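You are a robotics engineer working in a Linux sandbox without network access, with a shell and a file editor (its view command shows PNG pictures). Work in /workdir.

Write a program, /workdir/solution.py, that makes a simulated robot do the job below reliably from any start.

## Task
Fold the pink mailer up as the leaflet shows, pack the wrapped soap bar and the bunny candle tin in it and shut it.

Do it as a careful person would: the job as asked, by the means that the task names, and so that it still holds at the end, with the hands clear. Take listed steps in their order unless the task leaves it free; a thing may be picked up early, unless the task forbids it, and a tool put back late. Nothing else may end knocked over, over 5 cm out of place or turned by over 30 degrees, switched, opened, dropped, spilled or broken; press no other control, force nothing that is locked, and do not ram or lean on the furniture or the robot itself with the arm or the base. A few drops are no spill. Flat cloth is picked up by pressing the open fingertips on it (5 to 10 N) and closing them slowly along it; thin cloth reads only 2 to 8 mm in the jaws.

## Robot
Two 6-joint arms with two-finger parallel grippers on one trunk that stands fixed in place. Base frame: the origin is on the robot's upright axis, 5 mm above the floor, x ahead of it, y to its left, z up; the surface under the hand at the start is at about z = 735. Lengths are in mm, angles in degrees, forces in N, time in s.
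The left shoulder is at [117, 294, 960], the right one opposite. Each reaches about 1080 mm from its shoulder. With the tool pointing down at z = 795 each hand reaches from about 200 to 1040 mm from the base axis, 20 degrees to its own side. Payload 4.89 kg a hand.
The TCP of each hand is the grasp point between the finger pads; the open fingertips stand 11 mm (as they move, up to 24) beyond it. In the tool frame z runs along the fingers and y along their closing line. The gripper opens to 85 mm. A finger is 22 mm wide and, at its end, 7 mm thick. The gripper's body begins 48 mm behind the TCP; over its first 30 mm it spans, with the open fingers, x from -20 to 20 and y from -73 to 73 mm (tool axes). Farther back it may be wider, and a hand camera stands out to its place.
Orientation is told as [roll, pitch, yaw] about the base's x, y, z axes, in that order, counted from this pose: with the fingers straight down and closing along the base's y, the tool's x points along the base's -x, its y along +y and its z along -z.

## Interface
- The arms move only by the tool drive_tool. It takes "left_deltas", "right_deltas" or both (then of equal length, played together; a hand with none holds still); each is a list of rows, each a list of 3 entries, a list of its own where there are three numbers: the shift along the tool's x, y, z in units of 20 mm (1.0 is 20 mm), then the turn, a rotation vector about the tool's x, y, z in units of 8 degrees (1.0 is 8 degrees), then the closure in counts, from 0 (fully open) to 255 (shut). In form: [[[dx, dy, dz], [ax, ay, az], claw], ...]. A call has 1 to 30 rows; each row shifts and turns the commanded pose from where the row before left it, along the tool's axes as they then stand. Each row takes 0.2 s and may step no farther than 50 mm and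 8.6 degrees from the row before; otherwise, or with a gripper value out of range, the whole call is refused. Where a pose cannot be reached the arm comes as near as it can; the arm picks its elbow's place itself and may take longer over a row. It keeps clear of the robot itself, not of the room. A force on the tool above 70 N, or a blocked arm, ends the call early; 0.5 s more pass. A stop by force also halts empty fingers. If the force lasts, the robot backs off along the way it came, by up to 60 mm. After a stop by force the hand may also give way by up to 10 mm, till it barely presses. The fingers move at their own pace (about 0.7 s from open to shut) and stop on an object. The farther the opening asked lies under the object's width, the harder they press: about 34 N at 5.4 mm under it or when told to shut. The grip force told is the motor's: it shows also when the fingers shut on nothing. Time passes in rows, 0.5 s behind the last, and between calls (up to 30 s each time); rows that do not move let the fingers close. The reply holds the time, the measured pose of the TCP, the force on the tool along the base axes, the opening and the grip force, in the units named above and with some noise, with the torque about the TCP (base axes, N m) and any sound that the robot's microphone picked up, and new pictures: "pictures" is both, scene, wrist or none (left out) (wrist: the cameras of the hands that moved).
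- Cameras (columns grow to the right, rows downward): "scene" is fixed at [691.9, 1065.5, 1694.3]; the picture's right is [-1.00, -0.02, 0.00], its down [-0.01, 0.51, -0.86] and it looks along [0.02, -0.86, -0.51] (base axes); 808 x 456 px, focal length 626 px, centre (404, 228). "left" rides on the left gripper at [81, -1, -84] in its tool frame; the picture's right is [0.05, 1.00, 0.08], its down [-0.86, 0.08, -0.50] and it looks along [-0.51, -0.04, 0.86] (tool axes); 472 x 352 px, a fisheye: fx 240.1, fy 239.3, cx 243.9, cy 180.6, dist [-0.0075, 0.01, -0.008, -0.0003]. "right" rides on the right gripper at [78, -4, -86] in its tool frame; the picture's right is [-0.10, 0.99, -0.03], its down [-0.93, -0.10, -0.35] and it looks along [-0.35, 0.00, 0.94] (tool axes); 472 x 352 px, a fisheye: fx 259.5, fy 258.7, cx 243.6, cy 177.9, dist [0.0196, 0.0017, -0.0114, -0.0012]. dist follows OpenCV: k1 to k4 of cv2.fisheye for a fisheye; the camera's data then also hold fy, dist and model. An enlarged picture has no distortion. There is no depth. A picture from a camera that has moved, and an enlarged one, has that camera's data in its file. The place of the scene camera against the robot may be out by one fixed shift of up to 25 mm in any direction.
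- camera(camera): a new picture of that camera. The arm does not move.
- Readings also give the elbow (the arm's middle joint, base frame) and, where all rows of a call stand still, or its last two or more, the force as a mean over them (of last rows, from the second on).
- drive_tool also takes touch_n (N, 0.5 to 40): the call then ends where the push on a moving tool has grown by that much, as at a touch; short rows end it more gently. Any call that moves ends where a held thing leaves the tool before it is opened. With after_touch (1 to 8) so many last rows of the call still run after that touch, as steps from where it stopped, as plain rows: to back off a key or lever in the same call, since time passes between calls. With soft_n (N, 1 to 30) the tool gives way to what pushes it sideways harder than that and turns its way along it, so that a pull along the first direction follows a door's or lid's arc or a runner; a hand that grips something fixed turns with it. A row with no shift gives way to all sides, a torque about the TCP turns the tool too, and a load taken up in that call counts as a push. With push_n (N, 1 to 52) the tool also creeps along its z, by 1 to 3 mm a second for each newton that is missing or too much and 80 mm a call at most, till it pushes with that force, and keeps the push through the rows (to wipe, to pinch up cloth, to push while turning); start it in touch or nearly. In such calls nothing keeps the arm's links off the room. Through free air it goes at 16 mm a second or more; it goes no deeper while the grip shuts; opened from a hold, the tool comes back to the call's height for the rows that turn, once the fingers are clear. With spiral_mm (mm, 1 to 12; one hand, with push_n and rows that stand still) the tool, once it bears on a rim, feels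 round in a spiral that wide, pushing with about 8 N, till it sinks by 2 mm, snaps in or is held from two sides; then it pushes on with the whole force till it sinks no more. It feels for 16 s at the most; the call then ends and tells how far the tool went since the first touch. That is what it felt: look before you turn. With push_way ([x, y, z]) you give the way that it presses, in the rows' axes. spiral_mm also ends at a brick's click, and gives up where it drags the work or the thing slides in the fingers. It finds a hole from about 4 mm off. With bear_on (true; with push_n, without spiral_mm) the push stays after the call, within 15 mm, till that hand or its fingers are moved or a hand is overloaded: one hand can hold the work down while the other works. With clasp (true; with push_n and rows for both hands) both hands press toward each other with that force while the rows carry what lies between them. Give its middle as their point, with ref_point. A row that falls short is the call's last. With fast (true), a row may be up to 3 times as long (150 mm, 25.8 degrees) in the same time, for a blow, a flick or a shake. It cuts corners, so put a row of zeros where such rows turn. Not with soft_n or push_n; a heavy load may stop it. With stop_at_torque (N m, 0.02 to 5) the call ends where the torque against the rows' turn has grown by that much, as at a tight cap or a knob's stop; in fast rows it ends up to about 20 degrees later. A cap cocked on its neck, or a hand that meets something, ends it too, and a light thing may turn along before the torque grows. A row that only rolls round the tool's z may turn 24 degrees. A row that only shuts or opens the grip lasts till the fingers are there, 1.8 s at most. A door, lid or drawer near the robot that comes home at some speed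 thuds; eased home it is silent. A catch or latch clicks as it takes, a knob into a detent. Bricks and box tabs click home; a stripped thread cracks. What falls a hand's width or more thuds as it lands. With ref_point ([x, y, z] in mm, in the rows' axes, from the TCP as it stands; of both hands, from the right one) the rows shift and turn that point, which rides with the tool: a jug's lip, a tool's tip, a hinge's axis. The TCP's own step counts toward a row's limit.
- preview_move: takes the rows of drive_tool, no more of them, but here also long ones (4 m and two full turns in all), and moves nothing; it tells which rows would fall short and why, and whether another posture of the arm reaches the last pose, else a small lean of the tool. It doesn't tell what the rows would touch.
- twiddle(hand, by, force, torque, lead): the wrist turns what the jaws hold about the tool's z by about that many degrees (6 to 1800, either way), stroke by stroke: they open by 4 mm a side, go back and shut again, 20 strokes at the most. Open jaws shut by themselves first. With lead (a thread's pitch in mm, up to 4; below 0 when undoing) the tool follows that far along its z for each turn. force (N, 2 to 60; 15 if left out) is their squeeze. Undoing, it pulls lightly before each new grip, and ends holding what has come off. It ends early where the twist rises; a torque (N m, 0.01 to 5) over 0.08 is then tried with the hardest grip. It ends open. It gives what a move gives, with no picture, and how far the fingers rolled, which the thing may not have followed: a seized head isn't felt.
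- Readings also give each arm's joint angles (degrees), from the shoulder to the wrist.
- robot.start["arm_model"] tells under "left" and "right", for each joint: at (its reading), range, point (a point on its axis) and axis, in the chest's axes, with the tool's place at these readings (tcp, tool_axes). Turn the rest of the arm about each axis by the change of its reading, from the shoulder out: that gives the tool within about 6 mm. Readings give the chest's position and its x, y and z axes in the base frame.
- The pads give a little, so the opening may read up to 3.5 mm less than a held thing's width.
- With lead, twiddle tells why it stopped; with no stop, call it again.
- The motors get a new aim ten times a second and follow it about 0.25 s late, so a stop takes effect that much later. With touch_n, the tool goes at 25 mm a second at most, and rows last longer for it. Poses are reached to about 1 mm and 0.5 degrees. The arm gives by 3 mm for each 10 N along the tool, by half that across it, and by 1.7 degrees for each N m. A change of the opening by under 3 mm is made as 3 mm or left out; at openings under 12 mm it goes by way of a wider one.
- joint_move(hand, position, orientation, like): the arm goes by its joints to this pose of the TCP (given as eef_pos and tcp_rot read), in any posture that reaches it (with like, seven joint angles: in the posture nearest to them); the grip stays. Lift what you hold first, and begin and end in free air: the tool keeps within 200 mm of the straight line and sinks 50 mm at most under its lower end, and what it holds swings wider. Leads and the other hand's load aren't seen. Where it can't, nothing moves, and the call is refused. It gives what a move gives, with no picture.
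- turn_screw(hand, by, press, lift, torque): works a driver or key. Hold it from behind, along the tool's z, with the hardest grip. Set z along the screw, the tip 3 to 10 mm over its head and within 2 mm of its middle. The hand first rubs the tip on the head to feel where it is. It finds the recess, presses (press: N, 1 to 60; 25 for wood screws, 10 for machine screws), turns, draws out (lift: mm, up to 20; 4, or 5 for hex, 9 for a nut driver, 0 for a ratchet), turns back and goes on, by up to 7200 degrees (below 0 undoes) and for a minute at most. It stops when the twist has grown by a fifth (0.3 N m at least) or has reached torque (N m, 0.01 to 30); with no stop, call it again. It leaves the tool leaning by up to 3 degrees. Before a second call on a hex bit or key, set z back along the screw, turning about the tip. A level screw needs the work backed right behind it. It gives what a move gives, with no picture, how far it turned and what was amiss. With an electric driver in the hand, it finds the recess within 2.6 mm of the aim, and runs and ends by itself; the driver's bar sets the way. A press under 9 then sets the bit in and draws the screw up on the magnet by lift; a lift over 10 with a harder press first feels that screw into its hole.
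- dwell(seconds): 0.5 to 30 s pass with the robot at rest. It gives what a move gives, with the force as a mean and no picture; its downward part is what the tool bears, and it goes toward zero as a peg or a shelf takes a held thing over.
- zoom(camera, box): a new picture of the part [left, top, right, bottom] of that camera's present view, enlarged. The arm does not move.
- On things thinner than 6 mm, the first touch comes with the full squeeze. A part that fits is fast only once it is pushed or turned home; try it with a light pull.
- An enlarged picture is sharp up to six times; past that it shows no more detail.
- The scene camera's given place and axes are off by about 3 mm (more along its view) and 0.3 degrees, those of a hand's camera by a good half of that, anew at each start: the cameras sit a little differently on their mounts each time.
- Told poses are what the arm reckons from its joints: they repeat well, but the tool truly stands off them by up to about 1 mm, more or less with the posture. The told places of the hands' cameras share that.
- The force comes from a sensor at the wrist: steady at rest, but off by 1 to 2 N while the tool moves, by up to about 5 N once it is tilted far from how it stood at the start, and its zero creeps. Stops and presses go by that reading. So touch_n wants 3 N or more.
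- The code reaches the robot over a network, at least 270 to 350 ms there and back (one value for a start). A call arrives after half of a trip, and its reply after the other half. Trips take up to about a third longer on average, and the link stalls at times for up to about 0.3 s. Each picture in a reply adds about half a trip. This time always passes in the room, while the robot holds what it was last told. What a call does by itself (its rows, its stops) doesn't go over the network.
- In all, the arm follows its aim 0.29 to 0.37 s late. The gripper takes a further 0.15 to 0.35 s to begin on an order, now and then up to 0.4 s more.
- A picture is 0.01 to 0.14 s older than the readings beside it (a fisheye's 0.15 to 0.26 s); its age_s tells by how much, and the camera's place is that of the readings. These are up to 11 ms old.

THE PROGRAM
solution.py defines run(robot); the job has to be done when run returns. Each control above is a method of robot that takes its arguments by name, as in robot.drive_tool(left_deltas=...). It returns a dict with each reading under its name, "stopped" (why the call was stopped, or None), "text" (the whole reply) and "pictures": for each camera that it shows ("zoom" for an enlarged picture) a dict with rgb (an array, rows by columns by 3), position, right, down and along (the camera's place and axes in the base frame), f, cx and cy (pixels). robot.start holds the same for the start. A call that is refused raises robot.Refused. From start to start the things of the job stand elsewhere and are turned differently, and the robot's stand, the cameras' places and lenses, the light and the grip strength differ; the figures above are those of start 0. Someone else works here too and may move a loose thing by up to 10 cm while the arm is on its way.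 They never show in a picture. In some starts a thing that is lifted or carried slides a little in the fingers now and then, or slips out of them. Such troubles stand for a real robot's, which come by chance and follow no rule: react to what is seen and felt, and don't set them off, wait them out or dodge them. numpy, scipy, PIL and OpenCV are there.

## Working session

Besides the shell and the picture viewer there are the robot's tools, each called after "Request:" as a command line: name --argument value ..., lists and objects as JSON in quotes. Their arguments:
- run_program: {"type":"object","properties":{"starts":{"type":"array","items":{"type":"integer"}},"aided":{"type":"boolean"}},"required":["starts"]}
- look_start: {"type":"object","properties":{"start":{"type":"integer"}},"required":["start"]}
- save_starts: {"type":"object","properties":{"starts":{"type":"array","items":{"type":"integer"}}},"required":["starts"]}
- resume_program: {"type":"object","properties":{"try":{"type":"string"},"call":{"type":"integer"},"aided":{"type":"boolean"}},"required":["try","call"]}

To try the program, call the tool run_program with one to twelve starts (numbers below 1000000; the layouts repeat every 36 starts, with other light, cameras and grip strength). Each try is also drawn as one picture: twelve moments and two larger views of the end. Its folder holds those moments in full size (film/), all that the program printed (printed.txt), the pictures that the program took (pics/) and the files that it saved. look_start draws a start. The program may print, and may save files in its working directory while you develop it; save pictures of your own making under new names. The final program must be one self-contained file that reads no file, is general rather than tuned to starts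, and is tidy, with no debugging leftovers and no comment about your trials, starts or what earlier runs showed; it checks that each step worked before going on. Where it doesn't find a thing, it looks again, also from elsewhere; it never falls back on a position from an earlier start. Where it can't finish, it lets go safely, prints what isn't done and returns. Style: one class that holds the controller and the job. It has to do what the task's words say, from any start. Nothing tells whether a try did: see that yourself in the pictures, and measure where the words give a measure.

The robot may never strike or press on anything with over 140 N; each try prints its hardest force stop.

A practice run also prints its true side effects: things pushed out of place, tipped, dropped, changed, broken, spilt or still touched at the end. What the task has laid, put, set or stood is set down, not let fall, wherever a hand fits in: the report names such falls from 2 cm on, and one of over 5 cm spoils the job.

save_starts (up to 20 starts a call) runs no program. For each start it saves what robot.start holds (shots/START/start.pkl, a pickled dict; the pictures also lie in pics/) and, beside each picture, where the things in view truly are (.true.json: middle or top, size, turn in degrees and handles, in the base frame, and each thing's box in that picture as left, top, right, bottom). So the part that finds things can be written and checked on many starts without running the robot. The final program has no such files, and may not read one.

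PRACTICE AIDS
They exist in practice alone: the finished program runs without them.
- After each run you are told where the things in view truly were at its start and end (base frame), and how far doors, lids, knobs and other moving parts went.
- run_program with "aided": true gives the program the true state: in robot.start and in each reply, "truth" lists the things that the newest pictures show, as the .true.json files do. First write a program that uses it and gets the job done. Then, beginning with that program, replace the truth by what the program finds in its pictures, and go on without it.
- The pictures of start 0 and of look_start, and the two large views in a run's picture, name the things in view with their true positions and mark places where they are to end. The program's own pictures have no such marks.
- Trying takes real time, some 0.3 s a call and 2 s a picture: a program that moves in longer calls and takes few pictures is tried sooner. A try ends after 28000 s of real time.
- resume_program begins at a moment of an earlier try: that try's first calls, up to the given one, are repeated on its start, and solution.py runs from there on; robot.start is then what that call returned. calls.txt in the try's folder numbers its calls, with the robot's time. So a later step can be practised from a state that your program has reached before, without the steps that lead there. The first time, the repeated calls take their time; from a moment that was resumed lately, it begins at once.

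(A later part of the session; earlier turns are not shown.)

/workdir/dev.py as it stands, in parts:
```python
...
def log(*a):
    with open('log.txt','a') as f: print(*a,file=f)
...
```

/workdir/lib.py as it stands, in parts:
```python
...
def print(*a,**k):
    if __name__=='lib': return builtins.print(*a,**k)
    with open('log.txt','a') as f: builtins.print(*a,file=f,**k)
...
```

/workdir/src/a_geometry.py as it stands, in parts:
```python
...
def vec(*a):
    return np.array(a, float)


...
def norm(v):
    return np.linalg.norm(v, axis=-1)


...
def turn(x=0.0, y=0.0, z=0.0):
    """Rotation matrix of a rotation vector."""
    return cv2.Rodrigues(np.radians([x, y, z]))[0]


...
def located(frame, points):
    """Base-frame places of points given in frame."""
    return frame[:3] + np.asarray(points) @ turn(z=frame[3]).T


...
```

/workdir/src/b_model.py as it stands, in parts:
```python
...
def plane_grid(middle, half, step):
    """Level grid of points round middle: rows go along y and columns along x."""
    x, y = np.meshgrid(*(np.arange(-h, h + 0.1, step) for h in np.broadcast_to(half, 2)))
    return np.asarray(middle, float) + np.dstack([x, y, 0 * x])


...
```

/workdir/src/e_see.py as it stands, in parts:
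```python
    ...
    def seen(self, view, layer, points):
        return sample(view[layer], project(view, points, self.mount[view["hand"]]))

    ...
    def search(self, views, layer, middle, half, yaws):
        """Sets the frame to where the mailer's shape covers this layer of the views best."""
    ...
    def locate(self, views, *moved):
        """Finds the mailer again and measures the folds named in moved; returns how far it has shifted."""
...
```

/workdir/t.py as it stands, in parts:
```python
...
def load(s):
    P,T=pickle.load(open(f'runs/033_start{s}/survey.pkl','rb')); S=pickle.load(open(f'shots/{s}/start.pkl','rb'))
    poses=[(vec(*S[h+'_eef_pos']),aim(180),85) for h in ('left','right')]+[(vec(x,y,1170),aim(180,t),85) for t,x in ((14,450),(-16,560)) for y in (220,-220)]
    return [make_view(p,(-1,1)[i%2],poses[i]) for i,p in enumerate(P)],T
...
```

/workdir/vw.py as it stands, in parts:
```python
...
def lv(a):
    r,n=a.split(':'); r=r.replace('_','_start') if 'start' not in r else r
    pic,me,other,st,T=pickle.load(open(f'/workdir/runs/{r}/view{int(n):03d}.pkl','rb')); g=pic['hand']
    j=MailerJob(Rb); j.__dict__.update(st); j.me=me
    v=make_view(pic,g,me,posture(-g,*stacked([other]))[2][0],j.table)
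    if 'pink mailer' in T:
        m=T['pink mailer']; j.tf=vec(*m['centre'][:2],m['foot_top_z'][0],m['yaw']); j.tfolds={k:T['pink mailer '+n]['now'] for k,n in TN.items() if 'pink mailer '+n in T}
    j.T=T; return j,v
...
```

View /workdir/v/a.png

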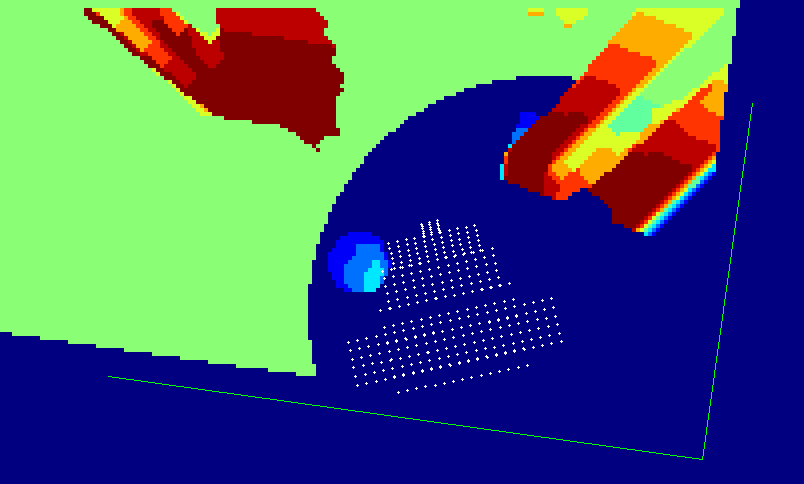

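```bash
cd /workdir && ./L 216 12 | head -50; echo; ./L 220 8 | head -30; echo;  ./L 220 12 | head -40; echo; ./L 224 2 | head -40
```

```text
## /workdir/runs/053_start216
== 12 pack the tin #0 call 209 t571 cpu19 [551. -204.7 734.8 -103.5]
 plan tin [842.8 -81.3 737.6 180. ] room19 g-1 [120. -11. 19.1] [-215. -17.6 60.7]
 plan tin [842.8 -81.3 737.6 180. ] room19 g-1 [120. -11. 19.1] [-215. -17.6 60.7]
 plan tin [846.8 -77.3 734.8 90. ] room16 g-1 [120. -11. 19.1] [-215. -17.6 60.7]
#216 convey:1411 l e[-1 0 -1] F[0 0 0] o49 B@[-216.1 -10.9 45.2] y-89.5 t0 
#217 convey:1411 l e[-1 0 -1] F[1 0 0] o49 B@[33.8 1.9 88.2] y-89.5 t14 
 ! 218 stopped in row 16 (left hand): the force on the tool changed by as muc
#218 lower:718 l e[0 0 0] F[1 0 2] o49 B@[33.8 1.9 18.2] y-89.5 t14 
#219 grip:670 l e[0 0 0] F[2 0 1] o58 B@[33.8 1.9 12.2] y-89.5 t0 W@[-38.7 4. 13.2] y-90.5 t0 
 scan ld 1.0243361669910662
 fit#225 n2 q0.86 ld:1 | P@[-1.8 0.7 1.2] y-0.3 t0 bw=90 fw=89 lwt=93 rbe=89 rfe=89 riw=87 row=90 rwt=92 tf=35
 contents 1884 -62.0 -13.0
FAIL 12 RuntimeError('the tin is not in the mailer')
 scan ld 0.26881443361262136
 fit#228 n2 q0.89 ld:0 | P@[-0.7 -1.6 1.2] y-0.5 t0 lfe=89 liw=86 low=90 lwt=93 rfe=89 riw=87 row=90 rwt=92 tf=35
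== 12 pack the tin #1 call 228 t620 cpu23 [553.4 -203.1 734.8 -103.5]
 scan ld 0.5470578877779881
 fit#232 n2 q0.94 ld:1 | P@[-1.6 -0. 1.2] y-0.4 t0 bw=90 fw=89 lbe=89 lfe=89 liw=86 low=90 lwt=93 rwt=92 tf=35
 contents 4137 -63.0 -13.0
 plan tin [544.7 -238.6 734.8 169.1] room-26 g1 [180. -26. 0.] [-215. -18.9 60.9]
 plan tin [544.7 -238.6 734.8 169.1] room-26 g1 [180. -20. 0.] [-215. -17. 60.6]
 plan tin [544.7 -238.6 734.8 169.1] room-26 g1 [180. -26. 0.] [-215. -18.9 60.9]
 plan tin [544.7 -238.6 734.8 169.1] room-26 g1 [180. -26. 0.] [-215. -18.9 60.9]
 plan tin [544.7 -238.6 734.8 169.1] room-26 g1 [180. -26. 0.] [-215. -18.9 60.9]
 plan tin [544.7 -238.6 734.8 169.1] room-26 g1 [180. -26. 0.] [-215. -18.9 60.9]
FAIL 12 RuntimeError('the tin was not found')
 scan ld 0
 fit#264 n2 q0.90 ld:0 | P@[-0.7 -1.3 1.2] y-0.5 t0 lfe=89 liw=86 low=90 lwt=93 rfe=89 riw=87 row=90 rwt=92 tf=35
== 12 pack the tin #2 call 264 t700 cpu32 [553.1 -203. 734.8 -103.5]
 scan ld 0.5051201572796912
 fit#268 n2 q0.93 ld:1 | P@[-1.3 0.1 1.2] y-0.4 t0 bw=90 fw=89 lbe=89 lfe=89 liw=86 low=90 lwt=93 rwt=92 tf=35
 contents 4116 -63.0 -13.0
 plan tin [589.8 -398.7 734.8 93.6] room25 g1 [-120. -13. -22.5] [215. -18.9 60.9]
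 plan tin [589.8 -398.7 734.8 93.6] room25 g1 [-120. -13. -22.5] [215. -18.9 60.9]
 plan tin [589.8 -398.7 734.8 93.6] room25 g1 [-120. -13. -22.5] [215. -18.9 60.9]
 plan tin [589.8 -398.7 734.8 93.6] room25 g1 [-120. -13. -22.5] [215. -18.9 60.9]
 plan tin [589.8 -398.7 734.8 93.6] room25 g1 [-120. -13. -22.5] [215. -18.9 60.9]
FAIL 12 RuntimeError('the tin was not found')
END t770 P@[-1.3 0.1 1.2] y-0.4 t0 bw=90 fw=89 lbe=89 liw=86 low=90 lwt=93 riw=87 rwt=92 tf=35

## /workdir/runs/053_start220
== 8 roll the right side wall in #0 call 121 t337 cpu15 [469.5 10.4 731. -77.7]
#124 hold:706 l e[0 0 12] F[-4 -3 26] o0 
#125 hold:711 l e[1 1 20] F[-2 -1 45] o0 
 scan bk 83.68557985768184
 scan ft 84
 fit#126 n1 q0.95 bk:84 ft:85 | P@[-1.1 -0.8 1. ] y0.1 t0 bw=82 fw=84 lbe=89 lfe=88 rbe=88 rfe=88
#128 square_walls:1290 r e[0 0 0] F[1 0 1] o0 fw=89 
#130 square_walls:1293 r e[1 1 0] F[0 -1 1] o0 bw=88 
#133 lift_flap:1148 r e[0 0 3] F[1 -1 10] o0 
#134 lift_flap:1154 r e[5 1 3] F[13 -3 10] o0 
 ! 135 stopped in row 7 (left hand): the force on the tool passed its limit a
#135 lift_flap:1156 r e[0 0 0] F[0 0 0] o0 P@[-2.7 0.4 1. ] y-0.1 t0 
FAIL 8 RuntimeError('a move was stopped (stopped in row 7 (left hand): the force on the tool passed its limit at 70 N (the readings are from after the stop); the commanded pose is now the measured one)')
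 scan bk 88.20919142574473
 scan ft 90
 scan ro 3
 scan ri 0
 fit#142 n2 q0.90 bk:88 ft:91 | P@[-0.9 -0.1 1. ] y-0.4 t0 lbe=89 lfe=88 rbe=88 rfe=88 tf=34
== 8 roll the right side wall in #1 call 142 t392 cpu18 [470.3 12.2 731. -77.6]
#145 hold:706 l e[0 1 12] F[-4 -3 29] o0 
#146 hold:711 l e[1 2 19] F[-5 -4 47] o0 
 scan bk 88.50818482033688
 scan ft 90
 fit#147 n1 q0.88 bk:89 ft:91 | P@[-2.1 0.6 1. ] y-0.3 t0 bw=88 fw=89 lbe=89 lfe=88 rbe=88 rfe=88
#154 lift_flap:1148 r e[0 0 3] F[0 -4 8] o0 
#155 lift_flap:1154 r e[4 1 3] F[13 -2 7] o0 
#156 lift_flap:1156 r e[2 1 1] F[5 0 3] o0 riw=37 rwt=11 
#157 lift_flap:1159 r e[-1 0 0] F[0 0 0] o0 riw=15 rwt=1 
#158 lift_flap:1162 r e[0 0 1] F[2 0 1] o0 riw=53 rwt=13 

## /workdir/runs/053_start220
== 12 pack the tin #0 call 227 t622 cpu23 [467.6 12.3 731. -77.3]
 plan tin [725.9 304.6 727.9 90. ] room25 g-1 [-60. 13. -22.5] [-215. -18.9 60.9]
 plan tin [725.9 304.6 727.9 90. ] room25 g-1 [-60. 13. -22.5] [-215. -18.9 60.9]
 plan tin [721.6 303.4 731. 90. ] room25 g-1 [-60. 13. -22.5] [-215. -18.9 60.9]
#231 take:1396 l e[0 -1 0] F[0 -1 1] o85 B@[-300.7 320.3 9. ] y-178.7 t0 
FAIL 12 RuntimeError('the tin is not in the jaws')
 scan ld -0.6847226888348114
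 fit#240 n2 q0.96 ld:-1 | P@[0.1 -0.5 1. ] y0.3 t0 lfe=89 liw=86 low=90 lwt=93 rfe=89 riw=88 row=90 rwt=92 tf=34
== 12 pack the tin #1 call 240 t657 cpu24 [467.4 13.2 731. -77.3]
 scan ld -0.2428955281162869
 fit#244 n2 q0.91 ld:-0 | P@[-0.9 -0.5 1. ] y0.3 t0 bw=89 fw=89 lbe=89 lfe=89 liw=86 low=90 lwt=93 rwt=92 tf=34
 contents 3901 -59.0 -11.0
 plan tin [721.6 303.4 731. 90. ] room25 g-1 [-60. 13. -22.5] [-215. -18.9 60.9]
 plan tin [721.6 303.4 731. 90. ] room25 g-1 [-60. 13. -22.5] [-215. -18.9 60.9]
 plan tin [713.6 376.4 731. 90. ] room23 g-1 [-30. 22.5 -13. ] [-215. -18.9 60.9]
 plan tin [713.9 375.9 731. 180. ] room23 g-1 [-30. 22.5 -13. ] [-215. -18.9 60.9]
#256 convey:1411 l e[-1 0 0] F[1 1 -3] o52 B@[-216.2 -9.4 44. ] y44.3 t0 
#257 convey:1411 l e[0 0 0] F[1 1 -2] o52 B@[34.6 2.8 87. ] y45.3 t14 
 ! 258 stopped in row 16 (left hand): the force on the tool changed by as muc
#258 lower:718 l e[0 0 0] F[1 0 -2] o52 B@[33.7 3. 17. ] y45.3 t14 
#259 grip:670 l e[1 -1 0] F[1 1 -2] o61 B@[34.6 2.8 12. ] y45.3 t0 
 scan ld -0.7612134541462794
 fit#265 n2 q0.94 ld:-1 | P@[-0. -0.2 1. ] y0.6 t0 bw=89 fw=89 lwt=93 rbe=89 rfe=89 riw=88 row=90 rwt=92 tf=34
 contents 5036 -60.0 57.0
== 13 fold the lid's right wing #0 call 265 t720 cpu27 [467.2 13. 731. -77.6]
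 scan ld -0.7095776985780438
 fit#268 n2 q0.96 ld:-1 | P@[0.3 0. 1. ] y0.3 t0 lfe=89 liw=86 low=90 lwt=93 rfe=89 riw=88 row=90 rwt=92 tf=34
#271 hold:706 l e[1 1 9] F[0 -2 26] o0 
#272 hold:711 l e[1 2 13] F[-2 -1 35] o0 
 scan ld 0
 fit#273 n1 q0.95 ld:-0 | P@[-0.1 -0.1 1. ] y0.5 t0 bw=89 fw=89 lbe=90 lfe=90 liw=86 low=90 lwt=93 rwt=92 tf=34
#275 fold_wing:1482 r e[0 -1 0] F[2 1 1] o0 B@[36. 0.1 12. ] y43.4 t0 P@[0.6 -2.2 1. ] y-1.6 t0 l=-3 rlw=167 
#276 fold_wing:1483 r e[0 0 -1] F[0 0 0] o0 rlw=95 
#277 rise:679 l e[0 0 0] F[0 1 -1] o0 W@[-35.8 -0.2 14. ] y-90.6 t0 
 scan ld -2.261311770809479
 scan rw 96
 fit#280 n2 q0.97 ld:-2 | P@[0.8 -0.5 1. ] y0.1 t0 lfe=89 liw=86 low=90 lwt=93 rfe=89 riw=88 rlw=95 row=90 rwt=92 tf=34
== 14 fold the lid's left wing #0 call 280 t758 cpu29 [464.4 12.9 731. -78.1]
 scan ld -2.2380604101127624

## /workdir/runs/053_start224
== 2 move the mailer to a free spot #0 call 24 t59 cpu3 [699. -64.2 743.5 315. ]
 spot 32 [492.7 -36.1 746.6 -87.5] [105. 530.] 1
 plan tin [851.1 202.7 746.6 45. ] room25 g-1 [60. 10. 17.3] [-123.5 328.6 63.7]
 plan tin [855.8 206. 743.5 90. ] room25 g-1 [60. 10. 17.3] [-123.5 328.6 63.7]
#28 take:1396 l e[0 1 0] F[0 1 0] o85 B@[-50.1 334.6 9.5] y156.0 t0 
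#29 take:1397 l e[0 0 0] F[0 0 0] o85 B@[-17.5 372.8 9.5] y155.0 t0 
FAIL 2 RuntimeError('the tin is not in the jaws')
== 2 move the mailer to a free spot #1 call 33 t85 cpu9 [699. -64.2 743.5 315. ]
 fit#41 n6 q0.88 | P@[-1.1 -0.4 1.5] y-0.2 t0 fw=87 lfe=-7 rfe=-7
 spot 33 [514.2 -40.5 743.5 -84.5] [125. 530.] 1
 fit#43 n1 q0.90 | P@[1.5 -1. 1.5] y-0.0 t0 fw=87 lfe=-7 rfe=-7
#45 grip:670 r e[1 0 0] F[0 0 1] o3 fw=90 
#46 carry:1210 r e[1 0 0] F[-1 1 3] o3 P@[-145.7 -104.6 1.5] y-40.2 t0 
#47 grip:670 r e[1 0 0] F[0 1 0] o51 fw=87 
 scan ft 87
 scan rfe -6
 scan lfe -9
 fit#51 n2 q0.99 ft:88 | P@[1. 0.3 1.5] y-0.3 t0 fw=87 lfe=-7 rfe=-7
== 3 measure the mailer's place #0 call 51 t126 cpu13 [514.6 -38.1 743.5 -84.7]
 fit#66 n6 q0.98 ft:88 | P@[-0.1 0.4 1.5] y-0.4 t0 fw=87 lfe=-7 rfe=-7 [1.4 -0.2 -0.3 -0.1 0. -0.1] [-1.6 0.9 3.1 0. 0. -0.2]
== 4 curl the tuck flap #0 call 66 t164 cpu14 [514.6 -39.1 743.5 -84.6]
#69 hold:706 l e[0 -1 14] F[-4 -4 36] o85 
#70 hold:711 l e[2 1 20] F[-4 -3 46] o85 
 scan ft 87
 fit#71 n1 q0.97 ft:88 | P@[-0.3 0.5 1.5] y-0.4 t0 fw=87 lfe=-7 rfe=-7
#73 lift_flap:1148 r e[0 0 4] F[1 -3 5] o0 
#74 lift_flap:1154 r e[1 4 3] F[0 14 1] o0 
#75 lift_flap:1156 r e[2 4 5] F[3 13 4] o0 P@[0.4 -3.6 1.5] y-0.4 t0 tf=36 
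#76 lift_flap:1159 r e[0 0 1] F[0 -1 0] o0 tf=15 
#77 lift_flap:1162 r e[1 2 2] F[1 4 2] o0 tf=72 
 scan ft 87
 scan tk 33
 fit#79 n1 q0.97 ft:88 | P@[-0.1 -0.4 1.5] y-0.3 t0 fw=87 lfe=-7 rfe=-7
== 5 fold the back wall up #0 call 79 t197 cpu15 [512.4 -40.1 743.5 -84.7]
#80 fold_back_wall:1243 r e[0 1 0] F[1 0 -1] o0 l=2 tf=35 
#81 fold_back_wall:1244 r e[1 4 5] F[1 13 15] o0 bw=94 l=11 tf=23 
#82 fold_back_wall:1246 r e[-1 -1 -1] F[0 -2 0] o0 bw=45 l=1 tf=34 
#86 hold:706 l e[-1 0 13] F[-1 -7 37] o85 
#87 hold:711 l e[0 2 16] F[0 -1 44] o85 
```

```bash
cd /workdir && cat vw.py; cat lay.py; sed -n '/^def make_view/,/^def project/p' src/b_model.py
```

```text
# vw.py out run:call ... : pictures with the truth outline (green) and paleness
import pickle,glob,sys,os
exec(''.join(open(f).read() for f in sorted(glob.glob('/workdir/src/[a-f]*.py'))))
np.set_printoptions(precision=1,suppress=True,linewidth=200)
TN={'front':'front wall','back':'back wall','lid':'lid','tuck':'tuck flap'}
for g in HANDS: TN.update({(k,g):NAME[g]+' '+v for k,v in {'front ear':'front ear','back ear':'back ear','outer':'outer wall','rim':'wall top','inner':'inner wall','wing':'lid wing'}.items()})
class Rb: start=pickle.load(open('/workdir/shots/4/start.pkl','rb'))
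def lv(a):
    r,n=a.split(':'); r=r.replace('_','_start') if 'start' not in r else r
    pic,me,other,st,T=pickle.load(open(f'/workdir/runs/{r}/view{int(n):03d}.pkl','rb')); g=pic['hand']
    j=MailerJob(Rb); j.__dict__.update(st); j.me=me
    v=make_view(pic,g,me,posture(-g,*stacked([other]))[2][0],j.table)
    if 'pink mailer' in T:
        m=T['pink mailer']; j.tf=vec(*m['centre'][:2],m['foot_top_z'][0],m['yaw']); j.tfolds={k:T['pink mailer '+n]['now'] for k,n in TN.items() if 'pink mailer '+n in T}
    j.T=T; return j,v
def draw(j,v):
    im=cv2.resize(v['rgb'][:,:,::-1]//np.where(np.isnan(v['pale']),2,1)[...,None].astype(np.uint8),None,fx=1.5,fy=1.5,interpolation=cv2.INTER_CUBIC)
    m=silhouette(j.frame,j.folds,lambda q:1.5*project(v,q,j.mount[v['hand']])+.25,im.shape); im[(cv2.dilate(m,np.ones((3,3)))>m)&(np.indices(m.shape).sum(0)%2==0)]=(0,255,0); return im
def sheet(ims,cols=2,f='/workdir/v/a.png'):
    ims=ims+[ims[0]*0]*(-len(ims)%cols); cv2.imwrite(f,np.vstack([np.hstack(ims[i:i+cols]) for i in range(0,len(ims),cols)]))
if __name__=='__main__': sheet([draw(*lv(a)) for a in sys.argv[1:]])
exec(open('vw.py').read().split("if __name__")[0])
ims=[]
for a in sys.argv[1:]:
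    j,v=lv(a)
    g=lambda x:cv2.cvtColor(np.clip(np.nan_to_num(x)*170+45,0,255).astype(np.uint8),cv2.COLOR_GRAY2BGR)
    ims+=[x[:,90:390] for x in (cv2.resize(draw(j,v),(472,352),interpolation=cv2.INTER_AREA),g(v['pale']),g(v['card']),g(v['cut']*2))]
sheet(ims,4)
def make_view(picture, g, pose, other_arm, table):
    """Adds layers to a hand's picture; they are NaN on the robot.

    colour: log colours. red: their red less their green. pale: 0 on wood, 1 on white things and on lit card.
    card: like pale, but 1 on card in the shade too, and NaN on the room's floor in front of the table.
    cut: high on the card's thin white edges.
    """
    rgb = cv2.GaussianBlur(picture["rgb"].astype(np.float32), (0, 0), 0.7)
    black = (rgb[..., 0] < 0.33 * np.percentile(rgb[..., 0], 70)) & (rgb[..., 0] < 1.5 * rgb[..., 1] + 8)
    hidden = ndimage.binary_opening(black, np.ones((4, 4))).astype(np.uint8)
    p, R, opening = pose
    view = dict(picture, hand=g, tool=R)
    for side in (-1, 1):
        finger = np.array([(x, side * (opening / 2 + y), tip_length(opening) - z)
                           for x in (-12, 12) for y, z in ((-1, -1), (9, -1), (14, 7), (32, 50), (-1, 50))])
        cv2.fillConvexPoly(hidden, cv2.convexHull(project(view, p + finger @ R.T).astype(np.int32)), 1)
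    for ball, radius in zip(other_arm, BALL_RADII):
        sight = ball - view["position"]
        if sight @ view["along"] > 0.3 * norm(sight):
            cv2.circle(hidden, project(view, ball).astype(int).tolist(), int(view["f"] * radius / norm(sight)), 1, -1)
    colour = np.log(rgb + 6)
    colour[ndimage.binary_dilation(hidden, iterations=4)] = np.nan
    red, yellow = colour[..., 0] - colour[..., 1], colour[..., 1] - colour[..., 2]
    white = min(np.nanpercentile(yellow, 2), 0.08)
    wood = np.median(np.append(yellow[yellow > white + 0.13], white + 0.25))
    pale = ((wood - yellow) / (wood - white)).astype(np.float32)
    bright = colour[..., 1] > np.median(np.append(colour[pale < 0.3, 1], 5)) - 0.35
    reddest_wood = np.percentile(np.append(red[(pale < 0.3) & bright], 0.3), 90)
    shaded = ((red - 0.96 * reddest_wood - 0.68 * yellow + 0.3 * wood + 0.095) / 0.15).astype(np.float32)
    card = np.maximum(pale, np.minimum(shaded, 1))
    if table is not None:
        ring = [(min(5, 1500 * cos(a)), 500 + 1500 * sin(a), 0) for a in range(0, 360, 2)]
        cv2.fillPoly(card, [project(view, located(table, ring)).astype(np.int32)], np.nan)
    return dict(view, colour=colour, red=red, pale=pale, card=card,
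                cut=np.clip(5 * ndimage.black_tophat(np.nan_to_num(red), 9) - 0.15, 0, 0.6))


def plane_grid(middle, half, step):
    """Level grid of points round middle: rows go along y and columns along x."""
    x, y = np.meshgrid(*(np.arange(-h, h + 0.1, step) for h in np.broadcast_to(half, 2)))
    return np.asarray(middle, float) + np.dstack([x, y, 0 * x])


def mean_of_known(layers, fill):
    """Mean over the first axis of what is not NaN."""
    count = np.isfinite(layers).sum(0)
    return np.where(count, np.nansum(layers, 0) / np.maximum(count, 1), fill).astype(np.float32)


def match_edges(view, mount, frame, folds, reach):
    """Pairs the mailer's predicted outline with the card's edge in the picture, up to reach mm away.

    Returns the indices of the edge samples that found a partner, the partners' pixels, the outward
    normals scaled to mm a pixel, and how many samples should have been in sight.
    """
    points = folded(frame, folds, EDGE_PANEL, EDGE_POINT)
    pixels = project(view, points, mount)
    way = project(view, folded(frame, folds, EDGE_PANEL, EDGE_POINT + EDGE_WAY), mount) - pixels
    normal = way[:, ::-1] * (1, -1) / (norm(way)[:, None] + 1e-9)
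    mask = silhouette(frame, folds, lambda q: 4 * project(view, q, mount), 4 * np.array(view["pale"].shape))
    cover = sample(mask.astype(np.float32), 4 * (pixels[:, None] + vec(-4, -0.5, 0.5, 4)[:, None] * normal[:, None]))
    ahead = (cover[:, 2] + cover[:, 3] < 0.5) & (cover[:, 0] > 0.5)
    behind = (cover[:, 0] + cover[:, 1] < 0.5) & (cover[:, 3] > 0.5)
    normal[behind] *= -1
    index = np.flatnonzero(ahead | behind)
    if not len(index):
        return index, pixels[:0], normal[:0], 0
    pixels, normal = pixels[index], normal[index]
    scale = norm(points[index] - view["position"]) / view["f"]
    along = np.arange(-40, 40.1, 0.5)
    profile = sample(view["card"], pixels[:, None] + along[:, None] * normal[:, None])
    kernel = np.r_[np.ones(7), 0, -np.ones(7)] / 7
    step = ndimage.correlate1d(np.clip(profile, -0.1, 1.1), kernel, axis=1)
    in_sight = np.isfinite(step[:, len(along) // 2])
    away = np.abs(along) * scale[:, None] / (reach + 1.5 * scale[:, None])
    step = np.nan_to_num(step) * (away < 1) * (1 - 0.3 * away)
    best = np.clip(step.argmax(1), 8, len(along) - 9)
    found = in_sight & (step.max(1) > 0.25)
    near = np.take_along_axis(profile, best[:, None] + np.arange(-8, 9), 1)
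    inside, outside = near[:, :4].mean(1, keepdims=True), near[:, -4:].mean(1, keepdims=True)
    share = np.clip((near[:, 4:-4] - outside) / np.maximum(inside - outside, 0.1), 0.15, 0.85)
    offset = along[best] + (share - 0.5).sum(1) * 0.5 / 0.7
    found &= np.isfinite(offset)
    partners = pixels + offset[:, None] * normal
    return index[found], partners[found], (normal * scale[:, None])[found], in_sight.sum()


def standing_out(colours, window):
    """How much whiter than the table round it each cell of a grid of log colours is."""
    white = colours @ vec(-1, 1, 0.6)
    known = np.isfinite(white)
    if not known.any():
        return white
    nearest = ndimage.distance_transform_edt(~known, return_distances=False, return_indices=True)
    level = np.median(white[known])
    coded = np.clip((white[tuple(nearest)] - level) * 100 + 128, 0, 255).astype(np.uint8)
    return white - level - (cv2.medianBlur(coded, window) - 128.0) / 100


def white_blobs(white, grid):
    """Compact white patches of a level grid, as (middle, yaw, length, width, share of that box filled, contrast)."""
    step = grid[0, 1, 0] - grid[0, 0, 0]
    smooth = cv2.GaussianBlur(white, (0, 0), 12 / step)
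    closed = ndimage.grey_closing(white, size=2 * round(4 / step) + 1)
    peaks = (smooth == ndimage.maximum_filter(smooth, round(70 / step))) & (smooth > 0.08)
    blobs = []
    for peak in map(tuple, np.argwhere(peaks)):
        labels = ndimage.label(ndimage.binary_fill_holes(closed > 0.62 * smooth[peak]))[0]
        cells = grid[labels == labels[peak]][:, :2]
        if labels[peak] and 800 < len(cells) * step ** 2 < 8000:
            middle, (a, b), yaw = cv2.minAreaRect(cells.astype(np.float32))
            a, b = a + step / 2, b + step / 2
            filled = len(cells) * step ** 2 / (a * b)
            blobs.append((vec(*middle), yaw + 90 * (b > a), max(a, b), min(a, b), filled, smooth[peak]))
    return blobs
```

```bash
cd /workdir && export OMP_NUM_THREADS=1 OPENBLAS_NUM_THREADS=1 && ls runs/053_start216/view2[0-3]*; python3 vw.py 053_216:223 053_216:225 053_216:230 053_216:232
```

```text
runs/053_start216/view207.pkl
runs/053_start216/view209.pkl
runs/053_start216/view212.pkl
runs/053_start216/view223.pkl
runs/053_start216/view225.pkl
runs/053_start216/view227.pkl
runs/053_start216/view228.pkl
runs/053_start216/view230.pkl
runs/053_start216/view232.pkl
runs/053_start216/view235.pkl
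```

View /workdir/v/a.png

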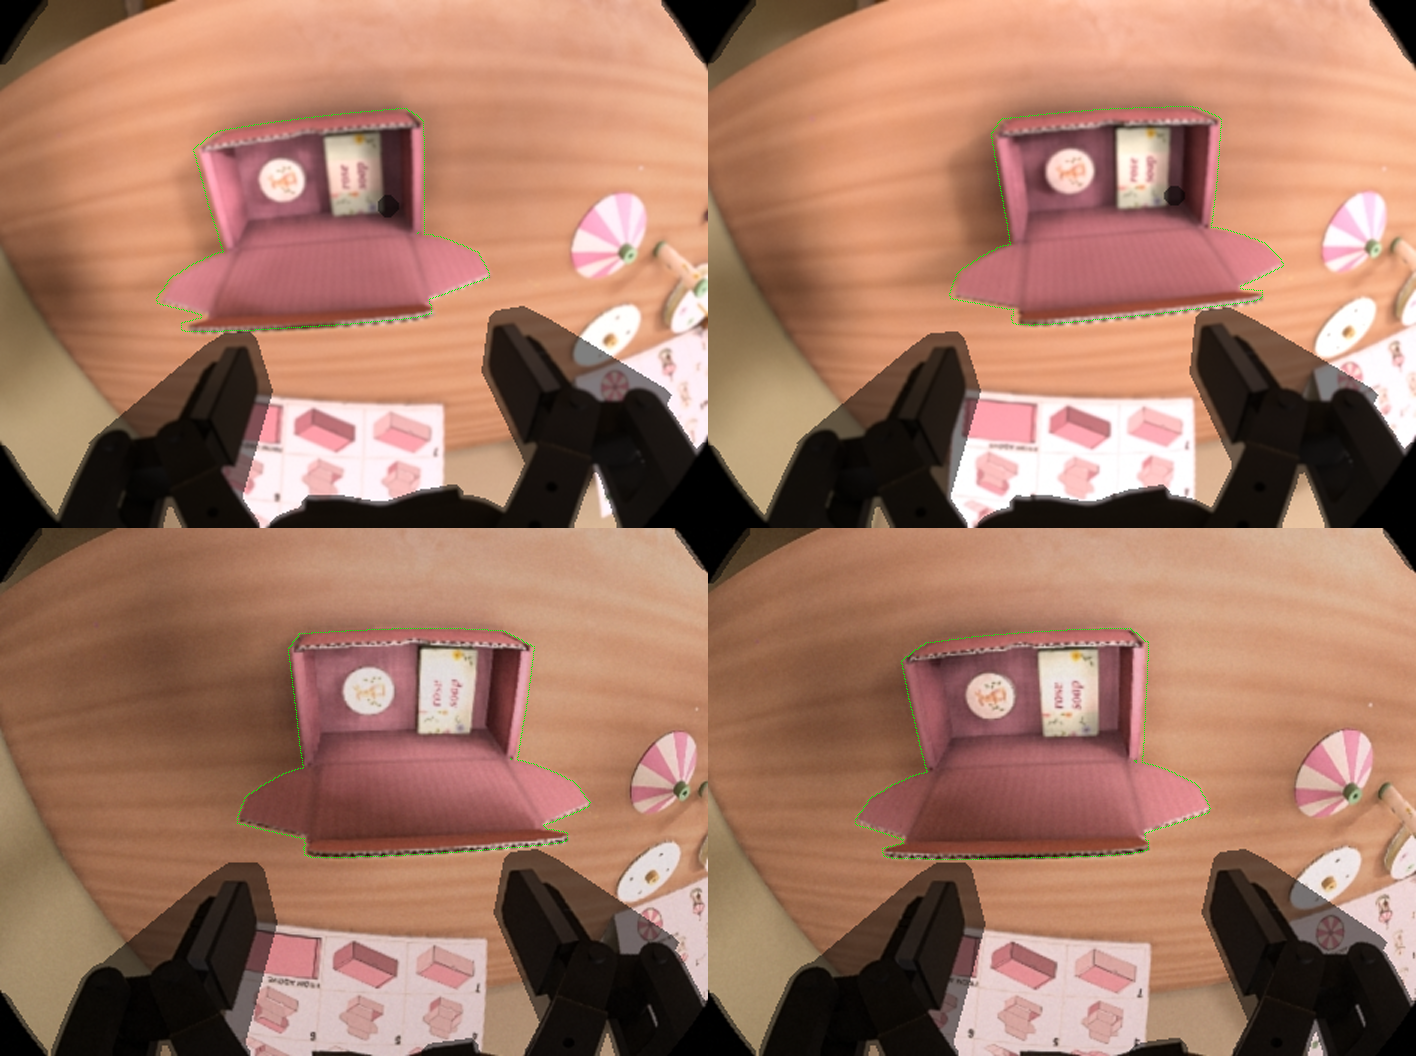

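```bash
cd /workdir && export OMP_NUM_THREADS=1 OPENBLAS_NUM_THREADS=1 && cat > t14.py <<'E'
exec(open('/workdir/vw.py').read().split("if __name__")[0])
import re
out=[]
for f in sorted(glob.glob('runs/0[3-9]*/log.txt')):
    r=f.split('/')[1]; L=open(f).read().split('\n'); seen=0
    for a,b in zip(L,L[1:]):
        m=re.search(r'fit#(\d+) n2',a)
        if m and 'contents' in b:
            n=int(m[1])
            try:
                j,v2=lv(f'{r}:{n}'); _,v1=lv(f'{r}:{n-2}')
            except Exception as e: continue
            if v1['hand']!=v2['hand']: continue
            try: j.locate([v1,v2])
            except Exception as e: print(r,n,e); continue
            grid=plane_grid((0,0,22),(76,46),1)
            col=np.array([j.seen(v,'colour',located(j.frame,grid)) for v in (v1,v2)])
            lid=np.array([j.seen(v,'colour',located(j.frame,np.array([[(x,48,z) for x in range(-60,61,6)] for z in range(30,150,6)],float))) for v in (v1,v2)])
            lab=np.zeros(grid.shape[:2],int)
            for k,nm in ((1,'wrapped soap bar'),(2,'bunny candle tin')):
                if nm in j.T:
                    t=j.T[nm]; q=(located(j.frame,grid)-vec(*t['centre']))[...,:2]@turn(z=t['yaw'])[:2,:2]; s=np.array(t['size'][:2])/2
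                    lab[(np.abs(q)<s).all(-1) if k==1 else norm(q)<s[0]]=k
            out.append((f'{r}:{n}',col,lid,lab))
pickle.dump(out,open('cont.pkl','wb')); print(len(out))
E
time python3 t14.py
```

```text
83
real	0m58.305s
user	0m56.231s
sys	0m0.316s
```

```bash
cd /workdir && export OMP_NUM_THREADS=1 OPENBLAS_NUM_THREADS=1 && cat > t15.py <<'E'
import pickle,numpy as np,cv2
from scipy import ndimage
D=pickle.load(open('cont.pkl','rb'))
ims=[]
rows=[]
for name,col,lid,lab in D:
    red=np.fmax.reduce(col[...,0]-col[...,1]); G=np.fmin.reduce(col[...,1])
    fl=ndimage.binary_erosion(lab==0,iterations=6,border_value=1)
    pr=np.nanpercentile(red,80); pg=np.nanpercentile(G,20)
    s='%-18s ref%.2f '%(name,pr)
    for k,m in (('floor',fl),('soap',ndimage.binary_erosion(lab==1,iterations=4)),('tin',ndimage.binary_erosion(lab==2,iterations=4))):
        if m.any():
            q=90 if k=='floor' else 40
            s+='%s r%.2f g%.2f | '%(k,np.nanpercentile(pr-red[m],q),np.nanpercentile(G[m]-pg,q))
    if (lab==2).any(): print(s)
    ims.append(np.hstack([np.clip(np.exp(np.nan_to_num(c))-6,0,255)[::-1,:,::-1] for c in col]+[np.zeros((93,6,3))]).astype(np.uint8))
ims+=[ims[0]*0]*(-len(ims)%5)
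cv2.imwrite('v/a.png',np.vstack([np.hstack(ims[i:i+5]) for i in range(0,len(ims),5)]))
E
python3 t15.py
```

```text
045_start12:240    ref0.31 floor r0.07 g0.32 | soap r0.27 g0.72 | tin r0.25 g0.83 | 
045_start15:236    ref0.27 floor r0.07 g0.38 | soap r0.30 g0.63 | tin r0.26 g0.83 | 
045_start5:240     ref0.25 floor r0.07 g0.32 | soap r0.24 g0.62 | tin r0.23 g0.71 | 
046_start13:227    ref0.32 floor r0.06 g0.41 | soap r0.27 g0.85 | tin r0.24 g0.97 | 
046_start16:227    ref0.35 floor r0.06 g0.26 | soap r0.34 g0.93 | tin r0.26 g0.82 | 
046_start17:259    ref0.35 floor r0.06 g0.27 | soap r0.33 g0.73 | tin r0.28 g0.70 | 
046_start18:235    ref0.37 floor r0.05 g0.32 | soap r0.31 g0.75 | tin r0.26 g0.88 | 
046_start19:285    ref0.33 floor r0.06 g0.39 | soap r0.27 g0.84 | tin r0.23 g1.02 | 
046_start20:237    ref0.42 floor r0.10 g0.40 | soap r0.33 g0.84 | tin r0.30 g0.88 | 
047_start14:251    ref0.20 floor r0.11 g0.28 | soap r0.26 g0.78 | tin r0.23 g0.85 | 
047_start21:230    ref0.41 floor r0.08 g0.34 | soap r0.29 g0.76 | tin r0.26 g0.93 | 
047_start22:236    ref0.32 floor r0.07 g0.50 | soap r0.29 g0.90 | tin r0.25 g1.03 | 
047_start23:275    ref0.26 floor r0.10 g0.26 | soap r0.28 g0.82 | tin r0.24 g0.79 | 
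047_start24:234    ref0.27 floor r0.08 g0.24 | soap r0.28 g0.62 | tin r0.25 g0.74 | 
047_start25:261    ref0.36 floor r0.10 g0.56 | soap r0.27 g0.96 | tin r0.22 g1.03 | 
047_start26:242    ref0.26 floor r0.06 g0.32 | soap r0.24 g0.59 | tin r0.20 g0.81 | 
047_start27:229    ref0.31 floor r0.05 g0.24 | soap r0.31 g0.74 | tin r0.27 g0.96 | 
048_start28:226    ref0.39 floor r0.11 g0.31 | soap r0.31 g0.75 | tin r0.38 g0.93 | 
048_start30:237    ref0.38 floor r0.06 g0.40 | soap r0.31 g0.85 | tin r0.27 g0.90 | 
048_start31:259    ref0.38 floor r0.07 g0.23 | soap r0.33 g0.73 | tin r0.30 g0.79 | 
048_start32:234    ref0.30 floor r0.07 g0.28 | soap r0.29 g0.74 | tin r0.25 g0.91 | 
048_start33:249    ref0.32 floor r0.06 g0.24 | soap r0.26 g0.83 | tin r0.22 g0.93 | 
048_start34:227    ref0.39 floor r0.08 g0.29 | soap r0.30 g0.81 | tin r0.26 g0.91 | 
048_start35:231    ref0.26 floor r0.07 g0.36 | soap r0.27 g0.77 | tin r0.23 g0.90 | 
051_start27:349    ref0.33 floor r0.04 g0.20 | soap r0.33 g0.90 | tin r0.28 g0.90 | 
053_start216:225   ref0.49 floor r0.10 g0.45 | soap r0.34 g0.84 | tin r0.31 g1.05 | 
053_start216:232   ref0.47 floor r0.05 g0.26 | soap r0.38 g0.92 | tin r0.29 g0.85 | 
053_start216:268   ref0.47 floor r0.05 g0.25 | soap r0.39 g0.90 | tin r0.29 g0.86 | 
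053_start220:265   ref0.26 floor r0.13 g0.40 | soap r0.25 g0.79 | tin r0.21 g0.91 | 
053_start224:238   ref0.34 floor r0.09 g0.28 | soap r0.33 g0.76 | tin r0.27 g0.93 | 
053_start226:269   ref0.25 floor r0.09 g0.29 | soap r0.25 g0.73 | tin r0.23 g0.67 | 
053_start233:233   ref0.32 floor r0.05 g0.22 | soap r0.31 g0.76 | tin r0.29 g0.68 | 
053_start235:266   ref0.31 floor r0.06 g0.39 | soap r0.24 g0.80 | tin r0.22 g0.96 | 
053_start247:238   ref0.36 floor r0.07 g0.26 | soap r0.29 g0.78 | tin r0.26 g0.76 | 
```

View /workdir/v/a.png

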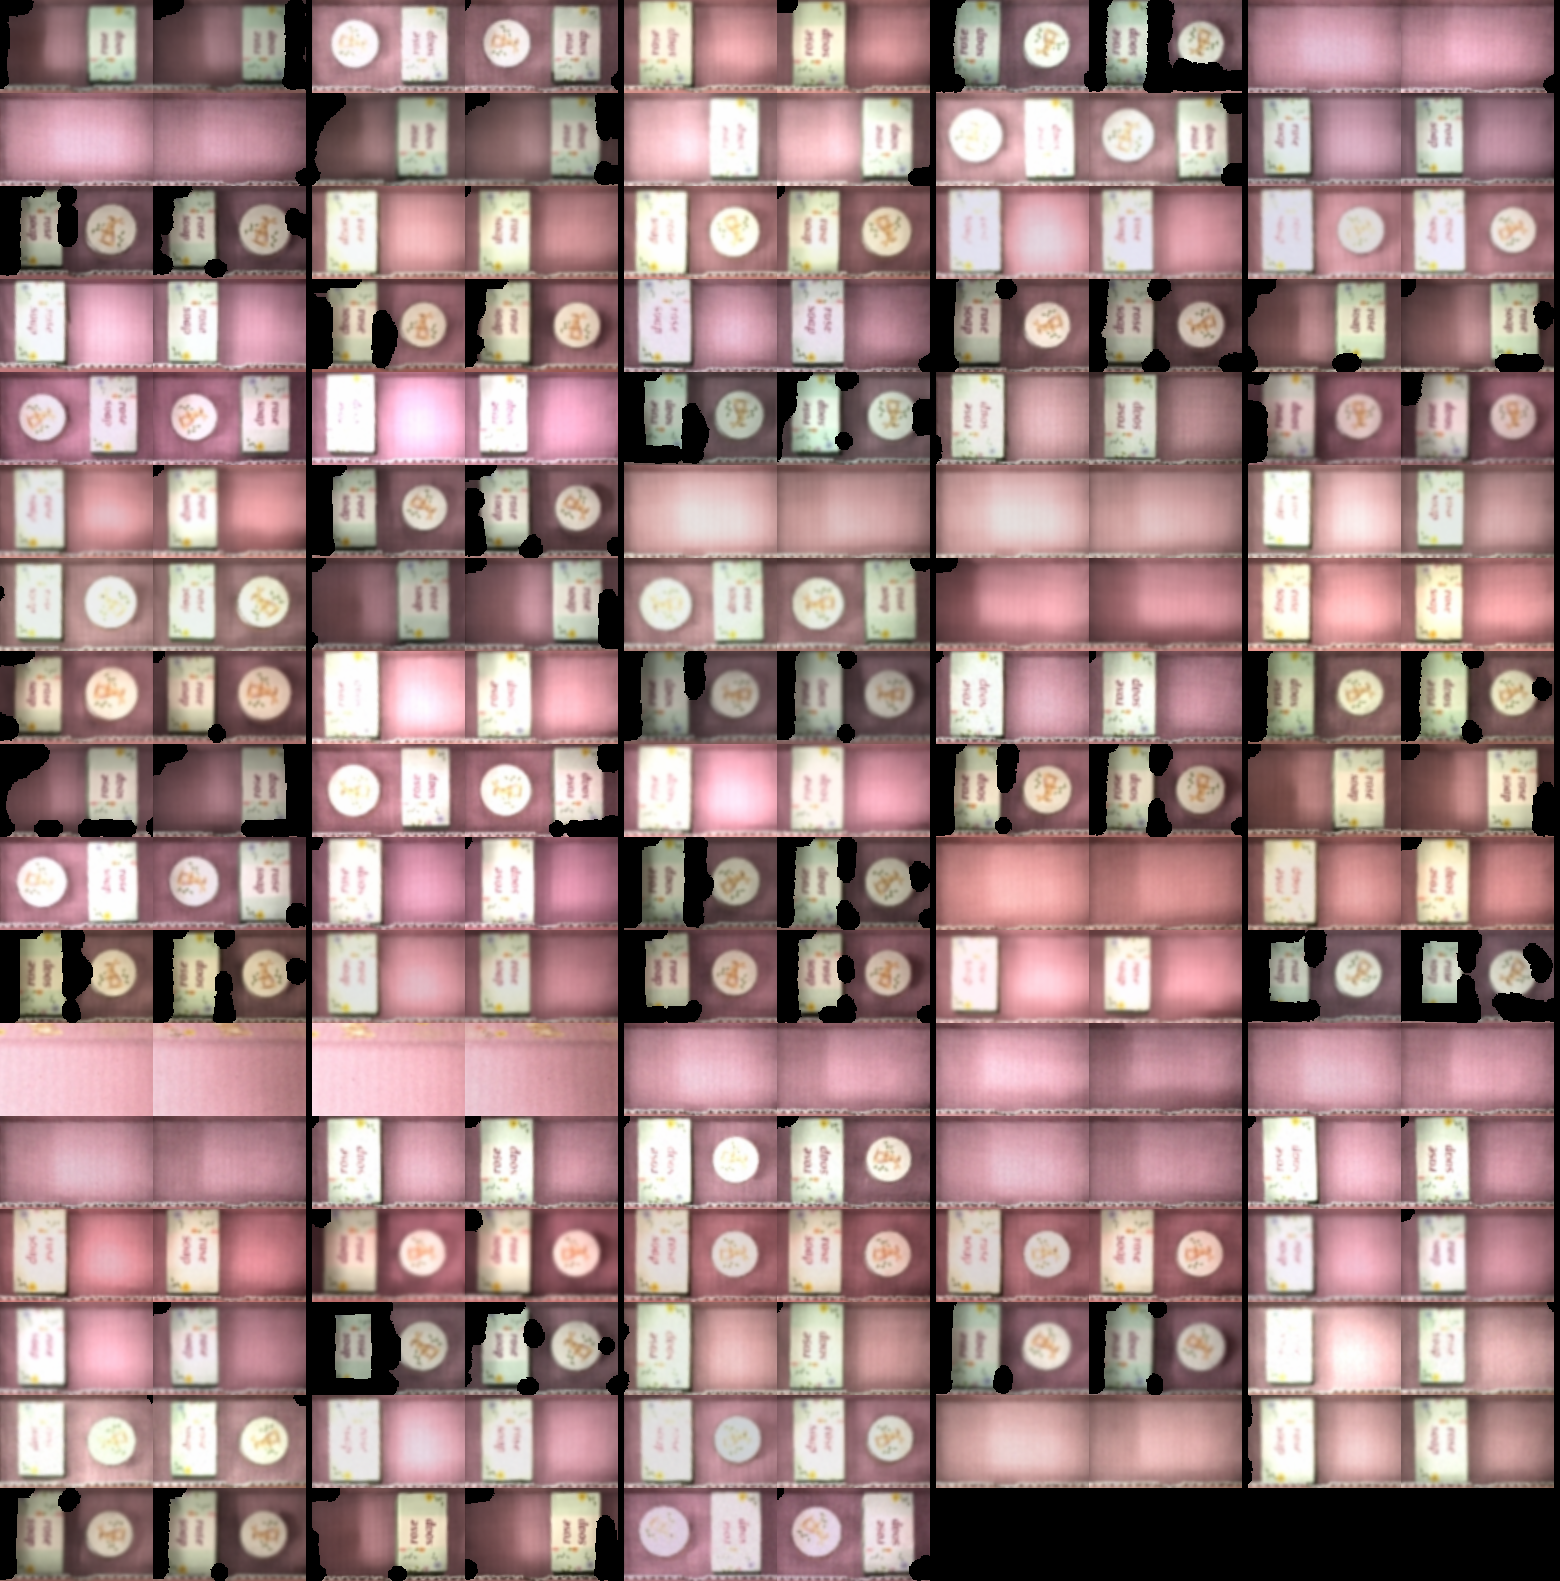

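```bash
cd /workdir && export OMP_NUM_THREADS=1 OPENBLAS_NUM_THREADS=1 && sed -i "s/            grid=plane_grid((0,0,22),(76,46),1)/            grid=plane_grid((0,0,22),(76,46),1)\n            for v in (v1,v2): v['colour']=np.log(cv2.GaussianBlur(v['rgb'].astype(np.float32),(0,0),.7)+6)/" t14.py && python3 t14.py && cat > t15.py <<'E'
import pickle,numpy as np,cv2
from scipy import ndimage
D=[d for d in pickle.load(open('cont.pkl','rb')) if not d[0].startswith('049')]
def post(w):
    w=ndimage.binary_fill_holes(ndimage.binary_closing(w,iterations=3)); return ndimage.binary_opening(w,np.ones((15,15)))
def ok(w,lab):
    good=(w&~ndimage.binary_dilation(lab>0,iterations=6)).sum()<60
    for k in (1,2):
        if (lab==k).sum()>500: good&=(w&(lab==k)).sum()>.6*(lab==k).sum()
    return good
def f0(col,lid):
    red=(col[...,0]-col[...,1]).max(0); return np.percentile(red,80)-red
def mkf(a,b=0):
    def f(col,lid):
        red=(col[...,0]*(1-b)+b*col[...,2]-a*col[...,1]).max(0); return np.percentile(red,80)-red
    return f
def f3(col,lid):
    red=(col[...,0]-col[...,1]); red=(red-np.percentile(red,80,axis=(1,2),keepdims=True)).max(0); return -red
def mko(a,b,k):
  def f4(col,lid):
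    red=(col[...,0]*(1-b)+b*col[...,2]-a*col[...,1]).max(0); d=np.percentile(red,80)-red; return d-k*np.percentile(d,95)
  return f4
T=np.arange(0.0,.5,.02)
for nm,f in (('f0',f0),('1.15',mkf(1.15)),('b.5',mkf(1,.5)),('b.3',mkf(1,.3)),('b.7',mkf(1,.7)),('f3',f3),('o',mko(1,.5,.25))):
    R=np.array([[ok(post(s>t),lab) for t in T] for s,lab in ((f(c,l),lab) for _,c,l,lab in D)])
    print(nm,' '.join('%.2f:%d'%(t,n) for t,n in zip(T,(~R).sum(0)) if n<25))
E
python3 t15.py
```

```text
83
f0 0.06:23 0.08:20 0.10:18 0.12:17 0.14:15 0.16:13 0.18:8 0.20:6 0.22:4 0.24:10 0.26:22
1.15 0.14:23 0.16:20 0.18:13 0.20:12 0.22:7 0.24:4 0.26:2 0.28:2 0.30:1 0.32:1 0.34:5 0.36:9 0.38:13 0.40:22
b.5 0.04:24 0.06:19 0.08:19 0.10:18 0.12:9 0.14:11 0.16:12 0.18:22
b.3 0.06:21 0.08:18 0.10:18 0.12:16 0.14:9 0.16:6 0.18:6 0.20:13 0.22:22
b.7 0.04:21 0.06:20 0.08:19 0.10:19 0.12:18 0.14:23
f3 0.06:21 0.08:20 0.10:18 0.12:16 0.14:15 0.16:10 0.18:7 0.20:4 0.22:4 0.24:16
o 0.02:21 0.04:17 0.06:11 0.08:6 0.10:9 0.12:24
```

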